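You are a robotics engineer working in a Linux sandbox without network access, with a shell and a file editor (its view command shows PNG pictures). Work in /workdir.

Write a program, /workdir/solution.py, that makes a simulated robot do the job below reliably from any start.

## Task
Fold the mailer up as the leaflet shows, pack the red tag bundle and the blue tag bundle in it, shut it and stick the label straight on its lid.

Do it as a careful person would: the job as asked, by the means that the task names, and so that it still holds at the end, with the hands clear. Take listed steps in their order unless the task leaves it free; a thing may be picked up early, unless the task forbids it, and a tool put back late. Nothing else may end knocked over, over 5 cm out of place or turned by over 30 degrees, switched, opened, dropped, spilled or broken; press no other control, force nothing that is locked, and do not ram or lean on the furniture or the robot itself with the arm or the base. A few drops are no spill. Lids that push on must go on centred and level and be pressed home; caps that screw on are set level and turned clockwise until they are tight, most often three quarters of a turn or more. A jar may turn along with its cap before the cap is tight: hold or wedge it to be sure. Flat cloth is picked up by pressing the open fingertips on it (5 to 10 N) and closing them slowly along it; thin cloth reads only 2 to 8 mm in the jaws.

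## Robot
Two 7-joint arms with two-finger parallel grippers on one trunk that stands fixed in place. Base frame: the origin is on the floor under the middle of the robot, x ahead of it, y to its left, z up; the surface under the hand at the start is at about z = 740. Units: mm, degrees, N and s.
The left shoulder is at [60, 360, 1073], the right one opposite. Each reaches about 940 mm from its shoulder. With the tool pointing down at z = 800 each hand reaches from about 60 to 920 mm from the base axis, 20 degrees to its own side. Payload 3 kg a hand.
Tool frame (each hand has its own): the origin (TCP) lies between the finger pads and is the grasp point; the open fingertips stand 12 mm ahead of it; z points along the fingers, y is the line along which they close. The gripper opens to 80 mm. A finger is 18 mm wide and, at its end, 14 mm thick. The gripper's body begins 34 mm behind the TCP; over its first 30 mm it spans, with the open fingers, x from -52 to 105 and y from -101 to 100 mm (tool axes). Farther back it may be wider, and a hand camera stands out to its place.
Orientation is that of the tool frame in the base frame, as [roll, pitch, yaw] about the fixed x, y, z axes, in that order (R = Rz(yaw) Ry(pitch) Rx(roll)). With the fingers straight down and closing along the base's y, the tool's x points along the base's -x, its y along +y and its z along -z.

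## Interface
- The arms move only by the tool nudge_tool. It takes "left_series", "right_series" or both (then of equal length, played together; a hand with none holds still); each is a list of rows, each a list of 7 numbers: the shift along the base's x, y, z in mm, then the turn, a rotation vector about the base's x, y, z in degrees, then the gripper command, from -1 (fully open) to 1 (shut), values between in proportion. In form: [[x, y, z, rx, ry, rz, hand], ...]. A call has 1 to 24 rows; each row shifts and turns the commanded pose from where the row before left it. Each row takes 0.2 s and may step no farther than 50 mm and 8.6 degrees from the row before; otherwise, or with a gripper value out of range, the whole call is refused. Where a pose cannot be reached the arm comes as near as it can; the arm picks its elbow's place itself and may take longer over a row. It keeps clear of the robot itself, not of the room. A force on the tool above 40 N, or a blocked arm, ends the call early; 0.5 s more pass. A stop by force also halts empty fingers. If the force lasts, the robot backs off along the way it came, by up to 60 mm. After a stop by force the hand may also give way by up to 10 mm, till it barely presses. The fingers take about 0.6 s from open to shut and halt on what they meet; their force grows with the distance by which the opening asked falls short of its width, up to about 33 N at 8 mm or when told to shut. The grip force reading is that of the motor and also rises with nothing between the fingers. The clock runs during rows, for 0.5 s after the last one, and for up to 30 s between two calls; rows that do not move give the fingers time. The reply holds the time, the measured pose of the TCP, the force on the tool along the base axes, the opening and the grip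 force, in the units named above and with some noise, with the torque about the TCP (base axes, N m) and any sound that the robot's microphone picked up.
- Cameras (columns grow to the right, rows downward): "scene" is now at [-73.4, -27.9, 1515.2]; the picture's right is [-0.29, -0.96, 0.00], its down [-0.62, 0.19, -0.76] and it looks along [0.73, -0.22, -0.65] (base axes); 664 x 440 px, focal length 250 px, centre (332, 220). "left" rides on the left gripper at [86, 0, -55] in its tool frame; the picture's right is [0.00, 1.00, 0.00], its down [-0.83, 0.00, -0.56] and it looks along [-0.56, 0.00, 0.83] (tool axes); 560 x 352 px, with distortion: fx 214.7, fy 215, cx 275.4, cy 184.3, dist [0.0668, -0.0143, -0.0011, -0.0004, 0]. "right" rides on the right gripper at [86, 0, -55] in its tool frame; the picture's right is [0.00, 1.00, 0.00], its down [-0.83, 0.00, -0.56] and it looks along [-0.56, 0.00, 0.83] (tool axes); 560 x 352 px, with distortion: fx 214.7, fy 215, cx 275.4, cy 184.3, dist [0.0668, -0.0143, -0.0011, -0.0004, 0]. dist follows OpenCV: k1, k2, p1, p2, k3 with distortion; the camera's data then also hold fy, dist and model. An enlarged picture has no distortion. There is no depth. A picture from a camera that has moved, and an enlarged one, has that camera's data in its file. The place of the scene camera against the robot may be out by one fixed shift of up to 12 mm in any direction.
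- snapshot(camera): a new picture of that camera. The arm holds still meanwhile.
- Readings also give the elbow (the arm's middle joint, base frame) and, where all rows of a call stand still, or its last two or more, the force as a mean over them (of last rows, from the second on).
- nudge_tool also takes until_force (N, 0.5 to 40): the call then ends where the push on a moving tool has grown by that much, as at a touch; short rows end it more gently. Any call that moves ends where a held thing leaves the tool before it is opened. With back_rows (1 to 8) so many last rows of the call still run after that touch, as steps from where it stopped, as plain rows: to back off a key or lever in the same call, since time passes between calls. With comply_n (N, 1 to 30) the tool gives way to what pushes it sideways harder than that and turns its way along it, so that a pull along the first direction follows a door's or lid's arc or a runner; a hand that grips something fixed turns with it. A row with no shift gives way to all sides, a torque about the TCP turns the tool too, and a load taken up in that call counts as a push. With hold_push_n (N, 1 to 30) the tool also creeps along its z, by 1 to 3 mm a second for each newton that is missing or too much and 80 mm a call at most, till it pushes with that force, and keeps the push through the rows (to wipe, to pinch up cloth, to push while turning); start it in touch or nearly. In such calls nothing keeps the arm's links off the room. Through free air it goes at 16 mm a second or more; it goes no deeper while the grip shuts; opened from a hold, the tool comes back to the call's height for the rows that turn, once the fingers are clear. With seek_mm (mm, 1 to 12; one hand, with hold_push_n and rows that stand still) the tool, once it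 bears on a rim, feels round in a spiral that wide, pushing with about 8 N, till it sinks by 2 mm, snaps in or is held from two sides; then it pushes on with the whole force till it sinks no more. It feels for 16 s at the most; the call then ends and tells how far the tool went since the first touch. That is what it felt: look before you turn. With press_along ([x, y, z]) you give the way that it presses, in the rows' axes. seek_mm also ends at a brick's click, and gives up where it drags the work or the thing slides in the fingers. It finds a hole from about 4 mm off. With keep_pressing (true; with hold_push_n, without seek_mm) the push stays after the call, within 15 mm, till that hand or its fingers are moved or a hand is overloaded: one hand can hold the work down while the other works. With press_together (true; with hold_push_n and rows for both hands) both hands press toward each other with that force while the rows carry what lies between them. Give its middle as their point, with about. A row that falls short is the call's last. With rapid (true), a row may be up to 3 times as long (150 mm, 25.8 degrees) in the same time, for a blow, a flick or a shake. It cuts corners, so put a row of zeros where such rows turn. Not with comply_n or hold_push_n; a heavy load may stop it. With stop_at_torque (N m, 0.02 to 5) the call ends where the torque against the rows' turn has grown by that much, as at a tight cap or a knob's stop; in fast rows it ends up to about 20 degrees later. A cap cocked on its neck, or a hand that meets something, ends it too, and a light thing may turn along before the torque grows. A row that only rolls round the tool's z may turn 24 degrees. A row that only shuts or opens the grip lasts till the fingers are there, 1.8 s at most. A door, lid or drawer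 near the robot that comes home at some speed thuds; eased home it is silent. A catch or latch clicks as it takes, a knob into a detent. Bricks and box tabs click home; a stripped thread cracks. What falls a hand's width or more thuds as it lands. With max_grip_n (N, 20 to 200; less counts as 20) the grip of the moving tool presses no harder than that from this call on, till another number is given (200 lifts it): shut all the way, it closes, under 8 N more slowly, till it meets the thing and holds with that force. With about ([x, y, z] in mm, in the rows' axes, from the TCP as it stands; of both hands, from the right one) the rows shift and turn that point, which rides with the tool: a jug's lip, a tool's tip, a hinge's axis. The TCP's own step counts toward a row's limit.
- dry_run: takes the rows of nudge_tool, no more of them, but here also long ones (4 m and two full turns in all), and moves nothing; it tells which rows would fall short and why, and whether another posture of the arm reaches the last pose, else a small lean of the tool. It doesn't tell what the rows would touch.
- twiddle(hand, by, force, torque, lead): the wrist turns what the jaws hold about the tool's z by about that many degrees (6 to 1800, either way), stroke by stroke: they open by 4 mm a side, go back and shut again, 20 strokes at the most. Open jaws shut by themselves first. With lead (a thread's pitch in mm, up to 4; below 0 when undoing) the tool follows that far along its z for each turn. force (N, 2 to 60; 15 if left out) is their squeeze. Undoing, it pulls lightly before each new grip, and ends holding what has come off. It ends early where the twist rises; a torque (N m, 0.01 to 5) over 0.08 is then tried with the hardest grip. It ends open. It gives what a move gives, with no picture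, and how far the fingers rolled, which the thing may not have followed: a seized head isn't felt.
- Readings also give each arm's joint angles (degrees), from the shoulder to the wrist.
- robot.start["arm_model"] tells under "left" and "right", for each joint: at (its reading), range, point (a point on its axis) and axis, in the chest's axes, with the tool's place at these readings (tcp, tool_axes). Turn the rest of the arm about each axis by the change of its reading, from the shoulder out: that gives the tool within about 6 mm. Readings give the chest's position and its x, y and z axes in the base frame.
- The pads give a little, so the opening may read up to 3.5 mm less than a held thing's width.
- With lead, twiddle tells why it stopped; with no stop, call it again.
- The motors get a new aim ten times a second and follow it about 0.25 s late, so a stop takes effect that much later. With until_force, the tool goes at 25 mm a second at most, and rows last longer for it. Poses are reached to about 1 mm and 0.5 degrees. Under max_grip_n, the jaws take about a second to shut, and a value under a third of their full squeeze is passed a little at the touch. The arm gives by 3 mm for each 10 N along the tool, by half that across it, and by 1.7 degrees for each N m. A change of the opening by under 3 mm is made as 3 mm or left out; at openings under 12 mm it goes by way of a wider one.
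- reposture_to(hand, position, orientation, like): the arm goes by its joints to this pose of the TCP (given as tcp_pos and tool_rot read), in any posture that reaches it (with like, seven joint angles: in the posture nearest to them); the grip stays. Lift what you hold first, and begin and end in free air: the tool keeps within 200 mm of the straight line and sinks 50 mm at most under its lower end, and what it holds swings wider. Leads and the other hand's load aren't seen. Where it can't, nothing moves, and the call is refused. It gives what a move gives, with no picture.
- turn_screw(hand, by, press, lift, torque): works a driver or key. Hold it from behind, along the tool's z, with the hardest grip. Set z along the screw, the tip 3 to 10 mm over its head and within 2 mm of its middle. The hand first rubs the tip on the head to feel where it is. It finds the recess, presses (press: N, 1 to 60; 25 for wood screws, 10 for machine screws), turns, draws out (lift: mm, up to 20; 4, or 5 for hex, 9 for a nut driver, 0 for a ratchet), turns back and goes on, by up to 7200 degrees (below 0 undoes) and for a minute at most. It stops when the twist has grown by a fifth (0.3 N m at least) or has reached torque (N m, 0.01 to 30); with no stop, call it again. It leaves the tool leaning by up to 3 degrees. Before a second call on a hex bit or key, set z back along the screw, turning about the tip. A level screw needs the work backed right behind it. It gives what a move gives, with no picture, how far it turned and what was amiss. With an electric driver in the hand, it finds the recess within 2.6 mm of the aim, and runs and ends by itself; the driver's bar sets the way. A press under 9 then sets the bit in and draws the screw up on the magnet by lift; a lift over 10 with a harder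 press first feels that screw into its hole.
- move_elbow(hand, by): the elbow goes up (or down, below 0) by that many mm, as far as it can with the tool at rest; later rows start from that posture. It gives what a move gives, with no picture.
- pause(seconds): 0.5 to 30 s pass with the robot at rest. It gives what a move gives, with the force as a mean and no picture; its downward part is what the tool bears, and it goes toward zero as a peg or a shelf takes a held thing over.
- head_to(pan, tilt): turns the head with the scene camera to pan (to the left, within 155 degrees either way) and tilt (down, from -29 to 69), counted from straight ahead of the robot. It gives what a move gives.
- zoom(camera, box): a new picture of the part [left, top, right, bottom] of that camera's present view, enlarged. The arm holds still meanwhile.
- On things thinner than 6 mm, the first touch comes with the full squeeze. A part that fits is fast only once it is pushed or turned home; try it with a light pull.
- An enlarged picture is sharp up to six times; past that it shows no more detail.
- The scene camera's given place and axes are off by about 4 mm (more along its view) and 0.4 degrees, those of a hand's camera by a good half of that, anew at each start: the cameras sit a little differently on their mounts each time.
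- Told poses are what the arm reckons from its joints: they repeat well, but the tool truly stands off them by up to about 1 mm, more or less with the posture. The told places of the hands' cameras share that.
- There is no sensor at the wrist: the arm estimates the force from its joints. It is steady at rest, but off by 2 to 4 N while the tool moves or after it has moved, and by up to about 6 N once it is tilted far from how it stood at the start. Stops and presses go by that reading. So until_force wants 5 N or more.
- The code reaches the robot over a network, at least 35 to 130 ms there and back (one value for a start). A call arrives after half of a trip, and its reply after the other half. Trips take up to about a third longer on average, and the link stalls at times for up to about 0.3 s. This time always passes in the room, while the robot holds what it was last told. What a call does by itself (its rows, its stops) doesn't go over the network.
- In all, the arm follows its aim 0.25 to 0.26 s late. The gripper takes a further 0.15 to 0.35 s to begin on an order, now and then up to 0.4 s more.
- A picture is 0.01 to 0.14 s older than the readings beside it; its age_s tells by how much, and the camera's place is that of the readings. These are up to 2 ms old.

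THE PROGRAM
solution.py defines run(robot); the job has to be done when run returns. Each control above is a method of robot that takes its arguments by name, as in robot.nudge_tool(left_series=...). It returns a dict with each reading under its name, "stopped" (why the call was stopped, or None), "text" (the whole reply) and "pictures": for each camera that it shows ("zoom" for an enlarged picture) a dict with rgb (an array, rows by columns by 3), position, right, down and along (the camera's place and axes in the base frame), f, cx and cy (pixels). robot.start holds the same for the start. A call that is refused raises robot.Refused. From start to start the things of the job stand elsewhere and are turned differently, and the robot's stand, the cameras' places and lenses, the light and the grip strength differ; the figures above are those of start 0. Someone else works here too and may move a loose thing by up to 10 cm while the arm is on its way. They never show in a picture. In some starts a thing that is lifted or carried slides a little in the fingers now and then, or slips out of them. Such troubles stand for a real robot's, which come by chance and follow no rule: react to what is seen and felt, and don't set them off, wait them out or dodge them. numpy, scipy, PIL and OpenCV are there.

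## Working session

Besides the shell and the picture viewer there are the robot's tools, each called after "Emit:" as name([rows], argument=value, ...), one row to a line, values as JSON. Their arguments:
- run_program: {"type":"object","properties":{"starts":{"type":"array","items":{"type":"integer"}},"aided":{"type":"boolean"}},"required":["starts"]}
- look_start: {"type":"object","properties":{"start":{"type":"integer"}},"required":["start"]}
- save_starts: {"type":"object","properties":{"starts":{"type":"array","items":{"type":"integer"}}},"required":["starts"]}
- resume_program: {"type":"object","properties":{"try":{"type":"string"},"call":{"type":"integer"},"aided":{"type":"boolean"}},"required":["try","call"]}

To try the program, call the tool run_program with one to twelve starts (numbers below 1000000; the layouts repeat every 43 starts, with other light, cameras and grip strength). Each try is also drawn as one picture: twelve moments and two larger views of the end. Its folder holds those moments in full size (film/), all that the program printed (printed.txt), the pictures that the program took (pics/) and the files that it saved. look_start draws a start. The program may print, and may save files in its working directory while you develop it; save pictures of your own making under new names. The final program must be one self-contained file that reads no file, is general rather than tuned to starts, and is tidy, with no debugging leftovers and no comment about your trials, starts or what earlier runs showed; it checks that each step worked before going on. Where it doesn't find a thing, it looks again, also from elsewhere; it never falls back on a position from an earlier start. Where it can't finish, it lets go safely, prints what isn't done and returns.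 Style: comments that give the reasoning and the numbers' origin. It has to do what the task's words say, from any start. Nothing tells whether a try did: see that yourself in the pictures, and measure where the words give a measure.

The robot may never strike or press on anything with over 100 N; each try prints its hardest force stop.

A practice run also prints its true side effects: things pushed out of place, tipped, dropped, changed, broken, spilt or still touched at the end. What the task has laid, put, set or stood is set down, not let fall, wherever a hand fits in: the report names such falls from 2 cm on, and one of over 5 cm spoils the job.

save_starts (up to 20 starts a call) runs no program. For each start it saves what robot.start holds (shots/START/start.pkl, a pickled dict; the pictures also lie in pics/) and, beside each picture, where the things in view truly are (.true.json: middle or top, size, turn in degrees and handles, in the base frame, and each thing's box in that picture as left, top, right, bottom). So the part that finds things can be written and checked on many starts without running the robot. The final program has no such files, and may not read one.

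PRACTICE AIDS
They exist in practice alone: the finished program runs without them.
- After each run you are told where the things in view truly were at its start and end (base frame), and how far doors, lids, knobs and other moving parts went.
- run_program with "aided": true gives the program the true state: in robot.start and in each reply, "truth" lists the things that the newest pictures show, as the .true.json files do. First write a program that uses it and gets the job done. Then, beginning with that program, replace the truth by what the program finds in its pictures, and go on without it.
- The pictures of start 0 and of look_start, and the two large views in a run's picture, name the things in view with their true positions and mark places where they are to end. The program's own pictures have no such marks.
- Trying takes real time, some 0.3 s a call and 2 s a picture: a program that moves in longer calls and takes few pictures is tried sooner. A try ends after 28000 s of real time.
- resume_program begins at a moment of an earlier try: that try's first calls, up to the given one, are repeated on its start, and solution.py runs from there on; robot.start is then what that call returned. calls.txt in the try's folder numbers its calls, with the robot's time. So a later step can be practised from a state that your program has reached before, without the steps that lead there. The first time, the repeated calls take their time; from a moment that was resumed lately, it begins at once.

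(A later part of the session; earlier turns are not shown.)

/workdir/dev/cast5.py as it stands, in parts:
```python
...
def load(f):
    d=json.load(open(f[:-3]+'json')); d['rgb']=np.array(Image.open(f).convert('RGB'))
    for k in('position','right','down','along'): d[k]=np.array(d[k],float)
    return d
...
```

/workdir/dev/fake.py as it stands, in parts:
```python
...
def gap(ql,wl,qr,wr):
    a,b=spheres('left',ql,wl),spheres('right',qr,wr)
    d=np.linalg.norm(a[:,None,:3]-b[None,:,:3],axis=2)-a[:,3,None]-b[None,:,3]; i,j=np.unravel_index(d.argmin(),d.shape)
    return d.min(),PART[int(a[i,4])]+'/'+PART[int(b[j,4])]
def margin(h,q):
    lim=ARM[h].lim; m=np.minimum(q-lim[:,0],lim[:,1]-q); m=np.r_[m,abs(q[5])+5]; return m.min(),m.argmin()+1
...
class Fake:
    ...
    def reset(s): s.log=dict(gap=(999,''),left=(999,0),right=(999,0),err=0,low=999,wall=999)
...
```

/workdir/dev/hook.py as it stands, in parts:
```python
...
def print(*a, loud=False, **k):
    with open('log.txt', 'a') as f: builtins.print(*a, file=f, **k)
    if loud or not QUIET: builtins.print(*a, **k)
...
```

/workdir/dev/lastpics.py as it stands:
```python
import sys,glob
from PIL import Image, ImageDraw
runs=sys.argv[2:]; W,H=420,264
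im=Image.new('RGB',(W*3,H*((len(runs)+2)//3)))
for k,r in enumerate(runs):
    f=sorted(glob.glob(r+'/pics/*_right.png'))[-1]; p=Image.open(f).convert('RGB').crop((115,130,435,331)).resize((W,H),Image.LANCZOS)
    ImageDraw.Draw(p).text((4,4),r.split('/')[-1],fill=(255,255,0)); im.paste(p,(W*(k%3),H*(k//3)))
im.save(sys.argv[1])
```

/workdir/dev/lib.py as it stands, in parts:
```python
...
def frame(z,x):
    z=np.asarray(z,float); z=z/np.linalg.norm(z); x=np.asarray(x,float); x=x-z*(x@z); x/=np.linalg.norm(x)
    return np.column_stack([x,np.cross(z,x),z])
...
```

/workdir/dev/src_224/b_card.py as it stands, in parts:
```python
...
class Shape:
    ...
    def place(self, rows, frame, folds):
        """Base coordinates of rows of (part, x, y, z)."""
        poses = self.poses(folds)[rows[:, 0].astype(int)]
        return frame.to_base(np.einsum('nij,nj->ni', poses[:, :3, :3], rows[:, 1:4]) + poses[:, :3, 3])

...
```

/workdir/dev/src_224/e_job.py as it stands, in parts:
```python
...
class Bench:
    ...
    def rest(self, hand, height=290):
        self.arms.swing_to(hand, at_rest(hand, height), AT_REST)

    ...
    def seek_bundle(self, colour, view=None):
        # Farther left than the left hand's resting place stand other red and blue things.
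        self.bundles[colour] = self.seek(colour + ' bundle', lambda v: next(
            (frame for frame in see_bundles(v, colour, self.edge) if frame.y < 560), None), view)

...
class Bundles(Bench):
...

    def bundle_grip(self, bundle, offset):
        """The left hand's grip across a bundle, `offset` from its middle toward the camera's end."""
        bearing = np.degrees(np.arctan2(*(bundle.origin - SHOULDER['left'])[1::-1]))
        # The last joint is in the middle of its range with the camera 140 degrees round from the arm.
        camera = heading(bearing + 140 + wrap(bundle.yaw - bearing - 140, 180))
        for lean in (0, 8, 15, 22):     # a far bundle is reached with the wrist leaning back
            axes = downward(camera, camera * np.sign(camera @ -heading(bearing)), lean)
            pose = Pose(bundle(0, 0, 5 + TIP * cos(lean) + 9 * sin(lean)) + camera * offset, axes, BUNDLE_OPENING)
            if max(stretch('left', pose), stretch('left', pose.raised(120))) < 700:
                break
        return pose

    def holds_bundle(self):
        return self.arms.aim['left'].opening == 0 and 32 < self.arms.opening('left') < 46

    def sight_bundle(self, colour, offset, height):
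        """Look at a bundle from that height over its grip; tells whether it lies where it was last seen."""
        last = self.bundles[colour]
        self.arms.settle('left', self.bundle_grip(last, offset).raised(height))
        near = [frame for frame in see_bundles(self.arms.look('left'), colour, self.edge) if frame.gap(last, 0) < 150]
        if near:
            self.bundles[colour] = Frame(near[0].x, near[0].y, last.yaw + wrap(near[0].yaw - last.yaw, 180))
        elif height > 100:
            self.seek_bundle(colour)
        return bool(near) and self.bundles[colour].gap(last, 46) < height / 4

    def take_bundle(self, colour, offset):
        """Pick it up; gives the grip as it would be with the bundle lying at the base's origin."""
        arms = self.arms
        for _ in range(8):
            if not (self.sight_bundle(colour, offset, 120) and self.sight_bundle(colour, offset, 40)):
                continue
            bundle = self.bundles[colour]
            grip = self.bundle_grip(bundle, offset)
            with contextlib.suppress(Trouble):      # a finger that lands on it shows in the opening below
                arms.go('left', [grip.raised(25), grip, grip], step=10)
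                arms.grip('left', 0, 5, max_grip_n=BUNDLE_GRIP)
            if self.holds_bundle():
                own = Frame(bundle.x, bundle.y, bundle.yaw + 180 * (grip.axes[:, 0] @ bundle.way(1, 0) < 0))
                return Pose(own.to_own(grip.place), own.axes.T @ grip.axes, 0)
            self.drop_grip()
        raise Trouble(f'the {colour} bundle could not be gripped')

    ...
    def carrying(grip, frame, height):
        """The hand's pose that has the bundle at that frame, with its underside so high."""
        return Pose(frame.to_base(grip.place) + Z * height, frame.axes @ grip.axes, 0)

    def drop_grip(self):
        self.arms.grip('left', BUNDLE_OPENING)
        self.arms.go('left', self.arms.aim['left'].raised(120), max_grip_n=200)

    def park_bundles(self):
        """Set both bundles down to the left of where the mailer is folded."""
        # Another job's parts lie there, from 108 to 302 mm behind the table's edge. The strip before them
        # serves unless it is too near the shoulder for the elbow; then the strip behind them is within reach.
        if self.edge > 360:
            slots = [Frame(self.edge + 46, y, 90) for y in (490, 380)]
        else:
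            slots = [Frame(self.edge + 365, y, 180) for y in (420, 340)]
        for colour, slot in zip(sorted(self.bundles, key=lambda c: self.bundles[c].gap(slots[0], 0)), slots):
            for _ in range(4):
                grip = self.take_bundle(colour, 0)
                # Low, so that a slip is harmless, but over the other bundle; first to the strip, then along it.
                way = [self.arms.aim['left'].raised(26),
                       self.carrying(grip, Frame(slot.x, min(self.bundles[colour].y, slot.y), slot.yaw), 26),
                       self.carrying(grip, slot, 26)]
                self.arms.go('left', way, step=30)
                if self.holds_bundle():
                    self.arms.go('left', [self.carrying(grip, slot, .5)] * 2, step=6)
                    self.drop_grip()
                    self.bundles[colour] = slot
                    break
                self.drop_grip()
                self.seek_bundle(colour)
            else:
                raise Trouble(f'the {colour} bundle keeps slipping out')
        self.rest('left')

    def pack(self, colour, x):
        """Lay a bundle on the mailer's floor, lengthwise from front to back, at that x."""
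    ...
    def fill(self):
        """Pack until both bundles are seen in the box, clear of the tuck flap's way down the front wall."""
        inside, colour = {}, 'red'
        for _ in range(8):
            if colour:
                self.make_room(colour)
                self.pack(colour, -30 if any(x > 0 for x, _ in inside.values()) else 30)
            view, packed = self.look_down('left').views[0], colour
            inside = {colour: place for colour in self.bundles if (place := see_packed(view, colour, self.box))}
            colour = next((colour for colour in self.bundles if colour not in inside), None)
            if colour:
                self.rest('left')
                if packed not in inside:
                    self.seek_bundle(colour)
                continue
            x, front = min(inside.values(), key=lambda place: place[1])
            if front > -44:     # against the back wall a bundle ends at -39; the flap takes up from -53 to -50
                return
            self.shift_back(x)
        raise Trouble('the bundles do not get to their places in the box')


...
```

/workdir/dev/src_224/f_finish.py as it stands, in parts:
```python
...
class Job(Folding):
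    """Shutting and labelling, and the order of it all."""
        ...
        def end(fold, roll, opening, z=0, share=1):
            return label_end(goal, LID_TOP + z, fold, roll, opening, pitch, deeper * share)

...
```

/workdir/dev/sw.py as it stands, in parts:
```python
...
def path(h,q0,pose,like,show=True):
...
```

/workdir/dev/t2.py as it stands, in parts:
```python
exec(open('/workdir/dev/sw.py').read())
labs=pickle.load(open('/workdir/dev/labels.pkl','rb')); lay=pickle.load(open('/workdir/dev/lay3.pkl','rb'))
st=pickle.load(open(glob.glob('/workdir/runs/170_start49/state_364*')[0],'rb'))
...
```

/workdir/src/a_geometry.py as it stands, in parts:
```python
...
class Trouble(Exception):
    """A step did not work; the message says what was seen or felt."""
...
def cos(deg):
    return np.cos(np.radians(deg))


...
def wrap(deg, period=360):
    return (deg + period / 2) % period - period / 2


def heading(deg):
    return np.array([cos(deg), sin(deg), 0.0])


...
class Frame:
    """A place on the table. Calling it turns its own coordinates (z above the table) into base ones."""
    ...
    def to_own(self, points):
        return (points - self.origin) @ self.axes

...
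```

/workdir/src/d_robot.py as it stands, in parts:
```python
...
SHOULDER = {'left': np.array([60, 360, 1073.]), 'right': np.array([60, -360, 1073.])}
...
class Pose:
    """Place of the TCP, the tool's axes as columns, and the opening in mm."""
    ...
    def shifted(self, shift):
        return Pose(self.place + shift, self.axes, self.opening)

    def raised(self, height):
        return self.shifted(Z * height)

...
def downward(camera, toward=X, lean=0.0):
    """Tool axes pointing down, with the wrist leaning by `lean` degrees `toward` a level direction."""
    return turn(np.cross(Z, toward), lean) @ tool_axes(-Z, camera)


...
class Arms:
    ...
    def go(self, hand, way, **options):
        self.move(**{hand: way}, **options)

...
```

View /workdir/t.png

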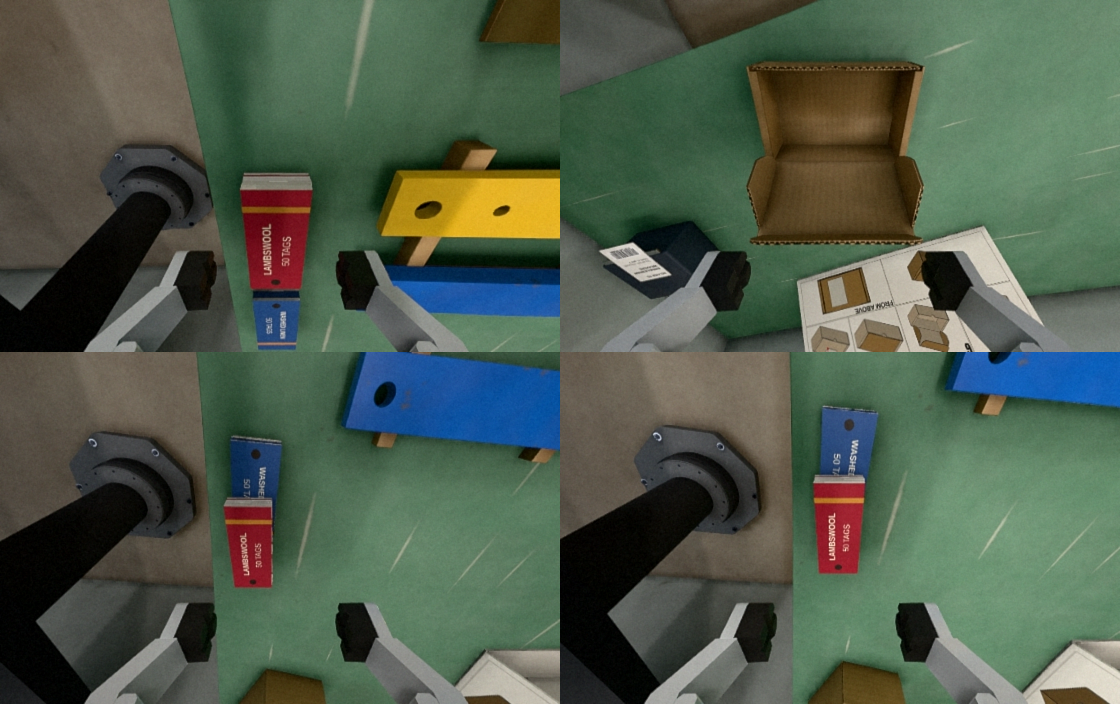

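```bash
cd /workdir; cp -r src dev/src_231; python3 - <<'E'
p='src/e_job.py'; s=open(p).read()
def rep(old,new):
    global s
    assert s.count(old)==1,old
    s=s.replace(old,new)
rep('''    def bundle_grip(self, bundle, offset):
        """The left hand's grip across a bundle, `offset` from its middle toward the camera's end."""
        bearing = np.degrees(np.arctan2(*(bundle.origin - SHOULDER['left'])[1::-1]))
        # The last joint is in the middle of its range with the camera 140 degrees round from the arm.
        camera = heading(bearing + 140 + wrap(bundle.yaw - bearing - 140, 180))
        for lean in (0, 8, 15, 22):     # a far bundle is reached with the wrist leaning back
            axes = downward(camera, camera * np.sign(camera @ -heading(bearing)), lean)
''','''    def bundle_grip(self, bundle, offset):
        """The left hand's grip across a bundle, `offset` from its middle toward its +x end and the camera."""
        camera = bundle.way(1, 0)
        for lean in (0, 8, 15, 22):     # a far bundle is reached with the wrist leaning back
            axes = downward(camera, camera * np.sign(camera @ (SHOULDER['left'] - bundle.origin)), lean)
''')
rep('''    def sight_bundle(self, colour, offset, height):
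''','''    def face_bundle(self, colour):
        """Choose the end of a bundle that the camera is to be at, and make that its +x."""
        last = self.bundles[colour]
        bearing = np.degrees(np.arctan2(*(last.origin - SHOULDER['left'])[1::-1]))
        # The last joint is in the middle of its range with the camera 140 degrees round from the arm. From 110 on,
        # either end is less than half a turn from the headings in which bundles are set down.
        middle = Frame(last.x, last.y, max(bearing + 140, 110))
        self.bundles[colour] = Frame(last.x, last.y, middle.yaw + wrap(last.yaw - middle.yaw, 180))
        if self.arms.aim['left'].axes[:, 0] @ self.bundles[colour].way(1, 0) < cos(130):
            self.arms.go('left', self.bundle_grip(middle, 0).raised(120))   # the short way may pass the joint's end

    def sight_bundle(self, colour, offset, height):
''')
rep('''        for _ in range(8):
            if not (self.sight_bundle(''','''        for _ in range(8):
            self.face_bundle(colour)
            if not (self.sight_bundle(''')
rep('''                own = Frame(bundle.x, bundle.y, bundle.yaw + 180 * (grip.axes[:, 0] @ bundle.way(1, 0) < 0))
                return Pose(own.to_own(grip.place), own.axes.T @ grip.axes, 0)
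''','''                return Pose(bundle.to_own(grip.place), bundle.axes.T @ grip.axes, 0)
''')
rep('''    def park_bundles(self):
''','''    def shift_bundle(self, colour, slot):
        """Carry a bundle to another place on the table, low enough for a slip to be harmless."""
        arms = self.arms
        for _ in range(4):
            grip = self.take_bundle(colour, 0)
            # Far to the left only a strip is free, so that part of the way runs along y.
            right, left = sorted((self.bundles[colour], slot), key=lambda frame: frame.y)
            way = [self.carrying(grip, frame, 26) for frame in (Frame(left.x, right.y, left.yaw), slot)]
            arms.go('left', [arms.aim['left'].raised(26), *way], step=30)
            if self.holds_bundle():
                arms.go('left', [self.carrying(grip, slot, .5)] * 2, step=6)
                self.drop_grip()
                self.bundles[colour] = slot
                return
            self.drop_grip()
            self.seek_bundle(colour)
        raise Trouble(f'the {colour} bundle keeps slipping out')

    def park_bundles(self):
''')
a=s.index("        for colour, slot in zip(sorted(self.bundles"); b=s.index("        self.rest('left')\n\n    def pack(")
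s=s[:a]+'''        # The nearer one goes first and farthest: a bundle that slipped out over the other would stay on top of it.
        for colour, slot in zip(sorted(self.bundles, key=lambda c: self.bundles[c].gap(slots[0], 0)), slots):
            self.shift_bundle(colour, slot)
'''+s[b:]
rep('''        inside, colour = {}, 'red'
''','''        if self.bundles['blue'].y < self.bundles['red'].y:      # it lies in the red one's way
            self.shift_bundle('blue', Frame(self.edge + 215, 270, 180))     # between the two strips
        inside, colour = {}, 'red'
''')
open(p,'w').write(s)
E
awk 'length>120' src/*.py
cat > /tmp/x.py <<'E'
import sys; sys.path.insert(0,'/workdir/dev')
from load import *
import fake, pickle
rng=np.random.default_rng(int(sys.argv[1]))
worst=[]
for trial in range(int(sys.argv[2])):
    edge=rng.choice([185,235,285,335,385,435,485])
    r=fake.Fake(); 
    def watch(r=r):
        r.log['left']=min(r.log['left'],fake.margin('left',r.q['left']))
    r.watch=watch
    job=Job(r); job.edge=edge; job.rest('left')
    true={}
    for c in ('red','blue'):
        x,y=rng.uniform(max(380,edge+45),min(edge+340,815)),rng.uniform(0,310); be=np.degrees(np.arctan2(y-360,x-60))
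        yaw=rng.uniform(-180,180) if trial%2 else max(be+140,110)+90+rng.normal()*2
        true[c]=Frame(x,y,yaw); job.bundles[c]=Frame(x+rng.normal()*8,y+rng.normal()*8,yaw+rng.normal()*3+180*rng.integers(2))
    cur=[None]
    def fake_see(view,colour,edge):
        b=true[colour]; return [Frame(b.x+rng.normal(),b.y+rng.normal(),b.yaw+rng.normal()+180*rng.integers(2))]
    globals()['see_bundles']=fake_see
    job.arms.look=lambda c:None; job.holds_bundle=lambda:True
    sb=job.shift_bundle
    def shift(c,slot): sb(c,slot); true[c]=slot
    job.shift_bundle=shift
    t0={c:(round(b.x),round(b.y),round(b.yaw)) for c,b in true.items()}
    r.reset(); job.park_bundles(); a=(r.log['left'],round(r.log['err'],1)); r.reset()
    job.box=Frame(min(590,edge+210),-50,-108)
    if job.bundles['blue'].y<job.bundles['red'].y: job.shift_bundle('blue',Frame(edge+215,270,180))
    for c,x in(('red',30),('blue',-30)):
        grip=job.take_bundle(c,30); at=lambda x,y,z: job.carrying(grip,Frame(*job.box(x,y)[:2],job.box.yaw-90),z)
        l=job.arms.aim['left'].raised(26); job.arms.go('left',[l,l.shifted(Y*min(0,270-l.place[1])),at(-190,-30,26),at(x,-57,80),at(x,3,9),at(x,-20,230)])
    b=(r.log['left'],round(r.log['err'],1))
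    if a[1]>1 or b[1]>1 or a[0][0]<12 or b[0][0]<12: print(edge,t0,'park',round(a[0][0]),a[0][1],a[1],'pack',round(b[0][0]),b[0][1],b[1])
print('done')
E
(python3 /tmp/x.py 1 60 > /tmp/x1.txt &  python3 /tmp/x.py 2 60 > /tmp/x2.txt; wait); cat /tmp/x1.txt /tmp/x2.txt | cut -c1-170 | head -40
```

```text
Traceback (most recent call last):
  File "/tmp/x.py", line 27, in <module>
    r.reset(); job.park_bundles(); a=(r.log['left'],round(r.log['err'],1)); r.reset()
               ~~~~~~~~~~~~~~~~^^
  File "/workdir/src/e_job.py", line 236, in park_bundles
    self.shift_bundle(colour, slot)
    ~~~~~~~~~~~~~~~~~^^^^^^^^^^^^^^
  File "/tmp/x.py", line 24, in shift
    def shift(c,slot): sb(c,slot); true[c]=slot
                       ~~^^^^^^^^
  File "/workdir/src/e_job.py", line 212, in shift_bundle
    grip = self.take_bundle(colour, 0)
  File "/workdir/src/e_job.py", line 187, in take_bundle
    if not (self.sight_bundle(colour, offset, 120) and self.sight_bundle(colour, offset, 40)):
            ~~~~~~~~~~~~~~~~~^^^^^^^^^^^^^^^^^^^^^
  File "/workdir/src/e_job.py", line 175, in sight_bundle
    near = [frame for frame in see_bundles(self.arms.look('left'), colour, self.edge) if frame.gap(last, 0) < 150]
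                               ~~~~~~~~~~~^^^^^^^^^^^^^^^^^^^^^^^^^^^^^^^^^^^^^^^^^^^
  File "/workdir/src/c_vision.py", line 242, in see_bundles
    mask = getattr(view, colour) & (view.value > 45)      # the feeder's dark sides are bluish
           ~~~~~~~^^^^^^^^^^^^^^
AttributeError: 'NoneType' object has no attribute 'blue'
Traceback (most recent call last):
  File "/tmp/x.py", line 27, in <module>
    r.reset(); job.park_bundles(); a=(r.log['left'],round(r.log['err'],1)); r.reset()
               ~~~~~~~~~~~~~~~~^^
  File "/workdir/src/e_job.py", line 236, in park_bundles
    self.shift_bundle(colour, slot)
    ~~~~~~~~~~~~~~~~~^^^^^^^^^^^^^^
  File "/tmp/x.py", line 24, in shift
    def shift(c,slot): sb(c,slot); true[c]=slot
                       ~~^^^^^^^^
  File "/workdir/src/e_job.py", line 212, in shift_bundle
    grip = self.take_bundle(colour, 0)
  File "/workdir/src/e_job.py", line 187, in take_bundle
    if not (self.sight_bundle(colour, offset, 120) and self.sight_bundle(colour, offset, 40)):
            ~~~~~~~~~~~~~~~~~^^^^^^^^^^^^^^^^^^^^^
  File "/workdir/src/e_job.py", line 175, in sight_bundle
    near = [frame for frame in see_bundles(self.arms.look('left'), colour, self.edge) if frame.gap(last, 0) < 150]
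                               ~~~~~~~~~~~^^^^^^^^^^^^^^^^^^^^^^^^^^^^^^^^^^^^^^^^^^^
  File "/workdir/src/c_vision.py", line 242, in see_bundles
    mask = getattr(view, colour) & (view.value > 45)      # the feeder's dark sides are bluish
           ~~~~~~~^^^^^^^^^^^^^^
AttributeError: 'NoneType' object has no attribute 'red'
```

```bash
cd /workdir; sed -i "s/globals()\['see_bundles'\]=fake_see/sys.modules['load'].see_bundles=fake_see/" /tmp/x.py
(python3 /tmp/x.py 1 60 > /tmp/x1.txt 2>&1 &  python3 /tmp/x.py 2 60 > /tmp/x2.txt 2>&1; wait); cat /tmp/x1.txt /tmp/x2.txt | cut -c1-170 | head -40
```

```text
385 {'red': (507, 260, 3), 'blue': (632, 244, -111)} park 13 4 0.1 pack 8 8 0.0
335 {'red': (602, 105, 205), 'blue': (404, 287, 213)} park 7 8 0.1 pack 27 8 0.0
185 {'red': (495, 209, -28), 'blue': (417, 231, -51)} park 10 8 0.0 pack 4 4 0.0
235 {'red': (572, 121, -1), 'blue': (423, 109, -42)} park 19 8 0.0 pack 8 8 0.1
385 {'red': (709, 249, -77), 'blue': (473, 267, -24)} park 12 8 0.1 pack 8 8 0.0
385 {'red': (462, 228, 214), 'blue': (609, 67, 199)} park 10 3 0.1 pack 8 8 0.0
235 {'red': (442, 233, -51), 'blue': (473, 285, -89)} park 12 8 0.0 pack 19 8 0.0
385 {'red': (497, 187, 206), 'blue': (618, 180, 211)} park 14 4 0.1 pack 8 8 0.0
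385 {'red': (674, 199, 60), 'blue': (475, 9, 132)} park 10 8 0.1 pack 8 8 0.0
385 {'red': (549, 159, 209), 'blue': (522, 28, 200)} park 9 8 0.1 pack 8 8 0.0
385 {'red': (560, 221, 216), 'blue': (447, 243, 212)} park 12 8 0.1 pack 8 8 0.0
385 {'red': (673, 120, 206), 'blue': (482, 152, 204)} park 10 8 0.1 pack 8 8 0.0
385 {'red': (617, 13, 113), 'blue': (712, 197, 3)} park 13 4 0.1 pack 9 8 0.0
285 {'red': (433, 293, -149), 'blue': (587, 61, 20)} park 10 8 0.0 pack 13 8 0.0
285 {'red': (413, 284, 87), 'blue': (508, 33, -49)} park 7 8 0.0 pack 13 8 0.0
285 {'red': (393, 142, 202), 'blue': (581, 254, 221)} park 10 8 0.1 pack 23 8 0.0
185 {'red': (452, 300, 222), 'blue': (456, 234, 212)} park 10 8 0.1 pack 4 4 0.0
285 {'red': (407, 272, 39), 'blue': (577, 143, 116)} park 6 8 0.0 pack 23 8 0.0
385 {'red': (437, 75, 198), 'blue': (660, 119, 211)} park 9 8 0.1 pack 8 8 0.0
385 {'red': (445, 21, -71), 'blue': (613, 76, 150)} park 13 8 0.1 pack 8 8 0.0
185 {'red': (513, 251, 214), 'blue': (460, 302, 221)} park 12 8 0.1 pack 15 8 0.0
done
185 {'red': (386, 218, -16), 'blue': (466, 237, -33)} park 7 8 0.0 pack 15 8 0.0
235 {'red': (542, 298, 223), 'blue': (433, 222, 206)} park 11 8 0.1 pack 8 8 0.1
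185 {'red': (402, 14, 44), 'blue': (431, 200, -101)} park 11 8 0.1 pack 15 8 0.0
185 {'red': (456, 80, 203), 'blue': (517, 34, 201)} park 21 8 0.1 pack 4 4 0.0
185 {'red': (448, 264, 97), 'blue': (496, 114, 140)} park 11 8 0.0 pack 4 4 0.0
235 {'red': (568, 262, 219), 'blue': (503, 3, 203)} park 24 8 0.0 pack 8 8 0.1
385 {'red': (458, 60, 118), 'blue': (598, 261, -119)} park 10 8 0.1 pack 8 8 0.0
335 {'red': (393, 204, 204), 'blue': (644, 55, 204)} park 9 8 0.0 pack 18 8 0.0
235 {'red': (421, 178, -25), 'blue': (549, 9, -15)} park 12 8 0.0 pack 8 8 0.1
385 {'red': (463, 255, 43), 'blue': (657, 32, -164)} park 10 8 0.1 pack 8 8 0.0
235 {'red': (477, 137, 175), 'blue': (405, 284, 52)} park 6 8 0.1 pack 19 8 0.0
185 {'red': (504, 241, 217), 'blue': (449, 280, 216)} park 11 8 0.1 pack 15 8 0.0
235 {'red': (431, 238, 211), 'blue': (559, 101, 203)} park 11 8 0.1 pack 8 8 0.1
185 {'red': (463, 135, 175), 'blue': (481, 1, -134)} park 19 8 0.0 pack 4 4 0.0
385 {'red': (605, 17, 196), 'blue': (589, 242, 220)} park 14 4 0.1 pack 8 8 0.0
185 {'red': (420, 292, -144), 'blue': (467, 303, 121)} park 7 8 0.0 pack 15 8 0.0
235 {'red': (431, 216, 130), 'blue': (506, 16, -141)} park 11 8 0.1 pack 8 8 0.1
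385 {'red': (578, 290, 221), 'blue': (549, 156, 211)} park 13 4 0.0 pack 8 8 0.0
```

```bash
cd /workdir; python3 - <<'E'
import pickle,collections
d=pickle.load(open('dev/lay3.pkl','rb')); g=collections.defaultdict(list)
for k,v in d.items(): g[v['edge']].append((k,int(v['foot'])))
for e in sorted(g): print(e,g[e])
p='src/e_job.py'; s=open(p).read()
old="""            self.shift_bundle('blue', Frame(self.edge + 215, 270, 180))     # between the two strips
"""
new="""            # Between the two strips, and no nearer to the shoulder than the elbow allows.
            self.shift_bundle('blue', Frame(max(self.edge + 215, 430), 270, 180))
"""
assert old in s; open(p,'w').write(s.replace(old,new))
E
cat src/[a-y]_*.py > solution.py; python3 -m py_compile solution.py && cp solution.py dev/plain_232.py
```

```text
185 [(30, 666)]
285 [(6, 765), (8, 780), (22, 756), (27, 726), (38, 762), (40, 708)]
335 [(7, 783), (15, 762), (16, 777), (28, 792), (34, 828), (39, 786), (41, 807), (42, 804)]
385 [(0, 852), (2, 837), (3, 837), (5, 813), (11, 840), (14, 840), (18, 777), (19, 810), (20, 822), (21, 798), (26, 831), (31, 819), (33, 834)]
435 [(1, 894), (9, 867), (10, 897), (23, 897), (24, 880), (29, 897), (32, 897), (35, 894), (36, 909), (37, 885)]
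485 [(4, 897), (12, 921), (13, 939), (17, 924), (25, 918)]
```

Emit:
run_program(starts=[528,532,535])

```text
start 528: the program ran to its end; ended at 746 s after 371 calls; force stops 0; side effects: none; picture: runs/232_start528/film.png
truly, at the start (base frame, mm): mailer middle [640.0, -126.0, 741.0], turned -131.0 degrees; red tag bundle middle [571.0, 217.0, 748.0], turned 125.0 degrees; mailer inside top [643.0, -129.0, 743.0], turned -131.0 degrees; blue tag bundle middle [614.0, 116.0, 748.0], turned 2.0 degrees; label middle [730.0, -439.0, 815.0], turned -91.0 degrees; mailer right inner wall middle [523.0, -263.0, 741.0], turned to 0.0 degrees (shut 90.0, open 0.0); mailer right wall top middle [543.0, -239.0, 741.0], turned to 0.0 degrees (shut 90.0, open 0.0); mailer right back ear middle [631.0, -261.0, 741.0], turned to 0.0 degrees (shut 90.0, open 0.0); mailer right outer wall middle [564.0, -215.0, 741.0], turned to -0.0 degrees (shut 90.0, open 0.0); mailer right lid wing middle [701.0, -307.0, 741.0], turned to 0.0 degrees (shut 90.0, open 0.0); mailer right front ear middle [508.0, -156.0, 741.0], turned to -0.0 degrees (shut 90.0, open 0.0); label feeder middle [771.0, -440.0, 777.0], turned -91.0 degrees; mailer back wall middle [703.0, -180.0, 741.0], turned to -0.0 degrees (shut 90.0, open 0.0); mailer left front ear middle [649.0, 9.0, 741.0], turned to -0.0 degrees (shut 90.0, open 0.0); mailer lid middle [764.0, -233.0, 741.0], turned to -0.0 degrees (shut 90.0, open 0.0); mailer front wall middle [578.0, -73.0, 741.0], turned to 0.0 degrees (shut 90.0, open 0.0)
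truly, at the end (base frame, mm): mailer middle [592.0, -52.0, 741.0], turned -110.0 degrees; red tag bundle middle [586.0, -85.0, 751.0], turned 161.0 degrees; mailer inside top [596.0, -54.0, 743.0], turned -110.0 degrees; blue tag bundle middle [605.0, -34.0, 751.0], turned -20.0 degrees; label middle [587.0, -74.0, 798.0], turned -109.0 degrees; hole punch middle [635.0, 620.0, 770.0], turned -90.0 degrees; mailer right wall top middle [564.0, -133.0, 799.0], turned to 88.0 degrees (shut 90.0, open 0.0); head plate middle [690.0, 447.0, 758.0], turned 0.0 degrees; stripper plate middle [690.0, 525.0, 756.0], turned 0.0 degrees; hole punch middle [680.0, 620.0, 770.0], turned -90.0 degrees; plate rest middle [690.0, 486.0, 746.0], turned -90.0 degrees; mailer right outer wall middle [562.0, -136.0, 770.0], turned to 89.5 degrees (shut 90.0, open 0.0); mailer right front ear middle [535.0, -122.0, 769.0], turned to 89.5 degrees (shut 90.0, open 0.0); mailer right lid wing middle [567.0, -126.0, 775.0], turned to 88.9 degrees (shut 90.0, open 0.0); mailer right inner wall middle [565.0, -129.0, 771.0], turned to 91.2 degrees (shut 90.0, open 0.0); mailer right back ear middle [592.0, -143.0, 768.0], turned to 89.5 degrees (shut 90.0, open 0.0)
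truly, parts that move: mailer right inner wall turns from 90 (shut) to 0 (open) degrees: 0 at the start, -1.5 to 103 on the way, 91.2 at the end; mailer right wall top turns from 90 (shut) to 0 (open) degrees: 0 at the start, -1.9 to 92.4 on the way, 88 at the end; mailer right back ear turns from 90 (shut) to 0 (open) degrees: 0 at the start, -8.1 to 125.5 on the way, 89.5 at the end; mailer right outer wall turns from 90 (shut) to 0 (open) degrees: -0 at the start, -4.7 to 90.4 on the way, 89.5 at the end; mailer right lid wing turns from 90 (shut) to 0 (open) degrees: 0 at the start, -1.4 to 154.6 on the way, 88.9 at the end; mailer right front ear turns from 90 (shut) to 0 (open) degrees: -0 at the start, -62.8 to 139.8 on the way, 89.5 at the end; mailer back wall turns from 90 (shut) to 0 (open) degrees: -0 at the start, -0 to 91.3 on the way, 91 at the end; mailer left front ear turns from 90 (shut) to 0 (open) degrees: -0 at the start, -62.8 to 152 on the way, 89.5 at the end

start 532: the program ran to its end; ended at 793 s after 371 calls; force stops 2, the hardest at 40 N; side effects: none; picture: runs/232_start532/film.png
truly, at the start (base frame, mm): mailer middle [454.0, -128.0, 741.0], turned -113.0 degrees; red tag bundle middle [639.0, 157.0, 748.0], turned -139.0 degrees; mailer inside top [458.0, -129.0, 743.0], turned -113.0 degrees; blue tag bundle middle [460.0, 121.0, 748.0], turned -161.0 degrees; label middle [579.0, -456.0, 815.0], turned -55.0 degrees; mailer left inner wall middle [524.0, 38.0, 741.0], turned to 0.0 degrees (shut 90.0, open 0.0); mailer left wall top middle [512.0, 9.0, 741.0], turned to 0.0 degrees (shut 90.0, open 0.0); mailer left outer wall middle [500.0, -20.0, 741.0], turned to -0.0 degrees (shut 90.0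, open 0.0); mailer left front ear middle [422.0, 4.0, 741.0], turned to -0.0 degrees (shut 90.0, open 0.0); label feeder middle [612.0, -432.0, 777.0], turned -55.0 degrees; mailer left back ear middle [571.0, -59.0, 741.0], turned to 0.0 degrees (shut 90.0, open 0.0); mailer right lid wing middle [567.0, -282.0, 741.0], turned to 0.0 degrees (shut 90.0, open 0.0); mailer front wall middle [378.0, -96.0, 741.0], turned to 0.0 degrees (shut 90.0, open 0.0); mailer right back ear middle [486.0, -259.0, 741.0], turned to 0.0 degrees (shut 90.0, open 0.0); mailer right inner wall middle [384.0, -294.0, 741.0], turned to 0.0 degrees (shut 90.0, open 0.0); mailer right wall top middle [396.0, -265.0, 741.0], turned to 0.0 degrees (shut 90.0, open 0.0)
truly, at the end (base frame, mm): mailer middle [551.0, -51.0, 741.0], turned -111.0 degrees; red tag bundle middle [544.0, -84.0, 751.0], turned -22.0 degrees; mailer inside top [554.0, -53.0, 743.0], turned -111.0 degrees; blue tag bundle middle [564.0, -32.0, 751.0], turned 158.0 degrees; label middle [544.0, -71.0, 798.0], turned -111.0 degrees; hole punch middle [485.0, 570.0, 770.0], turned -90.0 degrees; hole punch middle [530.0, 570.0, 770.0], turned -90.0 degrees; stripper plate middle [540.0, 475.0, 756.0], turned 0.0 degrees; hole punch middle [575.0, 570.0, 770.0], turned -90.0 degrees; head plate middle [540.0, 397.0, 758.0], turned 0.0 degrees; plate rest middle [540.0, 436.0, 746.0], turned -90.0 degrees; label feeder middle [612.0, -432.0, 777.0], turned -55.0 degrees; stop pin middle [620.0, 570.0, 788.0], turned -90.0 degrees; punch block middle [575.0, 570.0, 762.0], turned -90.0 degrees; stop pin middle [665.0, 570.0, 788.0], turned -90.0 degrees; mailer right wall top middle [520.0, -131.0, 799.0], turned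 to 86.3 degrees (shut 90.0, open 0.0)
truly, parts that move: mailer left inner wall turns from 90 (shut) to 0 (open) degrees: 0 at the start, -1.6 to 111.1 on the way, 88.5 at the end; mailer left wall top turns from 90 (shut) to 0 (open) degrees: 0 at the start, -1.9 to 99.3 on the way, 90.8 at the end; mailer left outer wall turns from 90 (shut) to 0 (open) degrees: -0 at the start, -4.8 to 90.4 on the way, 89.5 at the end; mailer left front ear turns from 90 (shut) to 0 (open) degrees: -0 at the start, -68.9 to 151.3 on the way, 89.5 at the end; mailer left back ear turns from 90 (shut) to 0 (open) degrees: 0 at the start, -1.2 to 133.3 on the way, 89.5 at the end; mailer right lid wing turns from 90 (shut) to 0 (open) degrees: 0 at the start, -1.4 to 156.3 on the way, 88.9 at the end; mailer front wall turns from 90 (shut) to 0 (open) degrees: 0 at the start, 0 to 160.2 on the way, 89.4 at the end; mailer right back ear turns from 90 (shut) to 0 (open) degrees: 0 at the start, -6.9 to 133.1 on the way, 89.5 at the end

start 535: the program ran to its end; ended at 754 s after 366 calls; force stops 0; side effects: none; picture: runs/232_start535/film.png
truly, at the start (base frame, mm): mailer middle [513.0, -108.0, 741.0], turned -99.0 degrees; red tag bundle middle [701.0, 250.0, 748.0], turned -53.0 degrees; mailer inside top [517.0, -108.0, 743.0], turned -99.0 degrees; blue tag bundle middle [696.0, 105.0, 748.0], turned 29.0 degrees; label middle [675.0, -418.0, 815.0], turned -94.0 degrees; label feeder middle [716.0, -420.0, 777.0], turned -94.0 degrees; mailer right back ear middle [576.0, -228.0, 741.0], turned to 0.0 degrees (shut 90.0, open 0.0); mailer right inner wall middle [484.0, -285.0, 741.0], turned to 0.0 degrees (shut 90.0, open 0.0);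 mailer right lid wing middle [659.0, -230.0, 741.0], turned to 0.0 degrees (shut 90.0, open 0.0); mailer left inner wall middle [542.0, 70.0, 741.0], turned to 0.0 degrees (shut 90.0, open 0.0); mailer right wall top middle [489.0, -254.0, 741.0], turned to 0.0 degrees (shut 90.0, open 0.0); mailer right outer wall middle [494.0, -223.0, 741.0], turned to -0.0 degrees (shut 90.0, open 0.0); mailer left wall top middle [537.0, 39.0, 741.0], turned to 0.0 degrees (shut 90.0, open 0.0); mailer left outer wall middle [532.0, 8.0, 741.0], turned to -0.0 degrees (shut 90.0, open 0.0); mailer left front ear middle [450.0, 13.0, 741.0], turned to -0.0 degrees (shut 90.0, open 0.0); mailer left back ear middle [610.0, -13.0, 741.0], turned to 0.0 degrees (shut 90.0, open 0.0)
truly, at the end (base frame, mm): mailer middle [608.0, -59.0, 741.0], turned -112.0 degrees; red tag bundle middle [603.0, -87.0, 751.0], turned -22.0 degrees; mailer inside top [612.0, -60.0, 743.0], turned -112.0 degrees; blue tag bundle middle [625.0, -33.0, 751.0], turned -23.0 degrees; label middle [600.0, -73.0, 798.0], turned -112.0 degrees; head plate middle [590.0, 447.0, 758.0], turned 0.0 degrees; stripper plate middle [590.0, 525.0, 756.0], turned 0.0 degrees; plate rest middle [590.0, 486.0, 746.0], turned -90.0 degrees; hole punch middle [625.0, 620.0, 770.0], turned -90.0 degrees; punch block middle [625.0, 620.0, 762.0], turned -90.0 degrees; mailer right wall top middle [576.0, -138.0, 799.0], turned to 89.4 degrees (shut 90.0, open 0.0); stop pin middle [670.0, 620.0, 788.0], turned -90.0 degrees; label feeder middle [716.0, -420.0, 777.0], turned -94.0 degrees; mailer right outer wall middle [575.0, -141.0, 770.0], turned to 89.5 degrees (shut 90.0, open 0.0); mailer right lid wing middle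 [580.0, -131.0, 775.0], turned to 88.9 degrees (shut 90.0, open 0.0); mailer right inner wall middle [577.0, -134.0, 771.0], turned to 89.9 degrees (shut 90.0, open 0.0)
truly, parts that move: mailer right back ear turns from 90 (shut) to 0 (open) degrees: 0 at the start, -7 to 133.4 on the way, 89.5 at the end; mailer right inner wall turns from 90 (shut) to 0 (open) degrees: 0 at the start, -1.4 to 99.2 on the way, 89.9 at the end; mailer right lid wing turns from 90 (shut) to 0 (open) degrees: 0 at the start, -1.4 to 170.7 on the way, 88.9 at the end; mailer left inner wall turns from 90 (shut) to 0 (open) degrees: 0 at the start, -1.5 to 99.6 on the way, 89 at the end; mailer right wall top turns from 90 (shut) to 0 (open) degrees: 0 at the start, -1.8 to 99.1 on the way, 89.4 at the end; mailer right outer wall turns from 90 (shut) to 0 (open) degrees: -0 at the start, -4.6 to 90.4 on the way, 89.5 at the end; mailer left wall top turns from 90 (shut) to 0 (open) degrees: 0 at the start, -1.9 to 99.3 on the way, 90.3 at the end; mailer left outer wall turns from 90 (shut) to 0 (open) degrees: -0 at the start, -4.7 to 90.4 on the way, 89.5 at the end
```

```bash
cd /workdir; cmp solution.py dev/plain_232.py && echo same; for d in runs/232_start*; do echo "$d: $(wc -c < $d/printed.txt) bytes printed"; done; python3 dev/lastpics.py dev/last_232.png runs/232_start* runs/231_start529 runs/231_start530 runs/231_start531 runs/231_start533 runs/231_start534
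```

```text
same
runs/232_start528: 0 bytes printed
runs/232_start532: 0 bytes printed
runs/232_start535: 0 bytes printed
```

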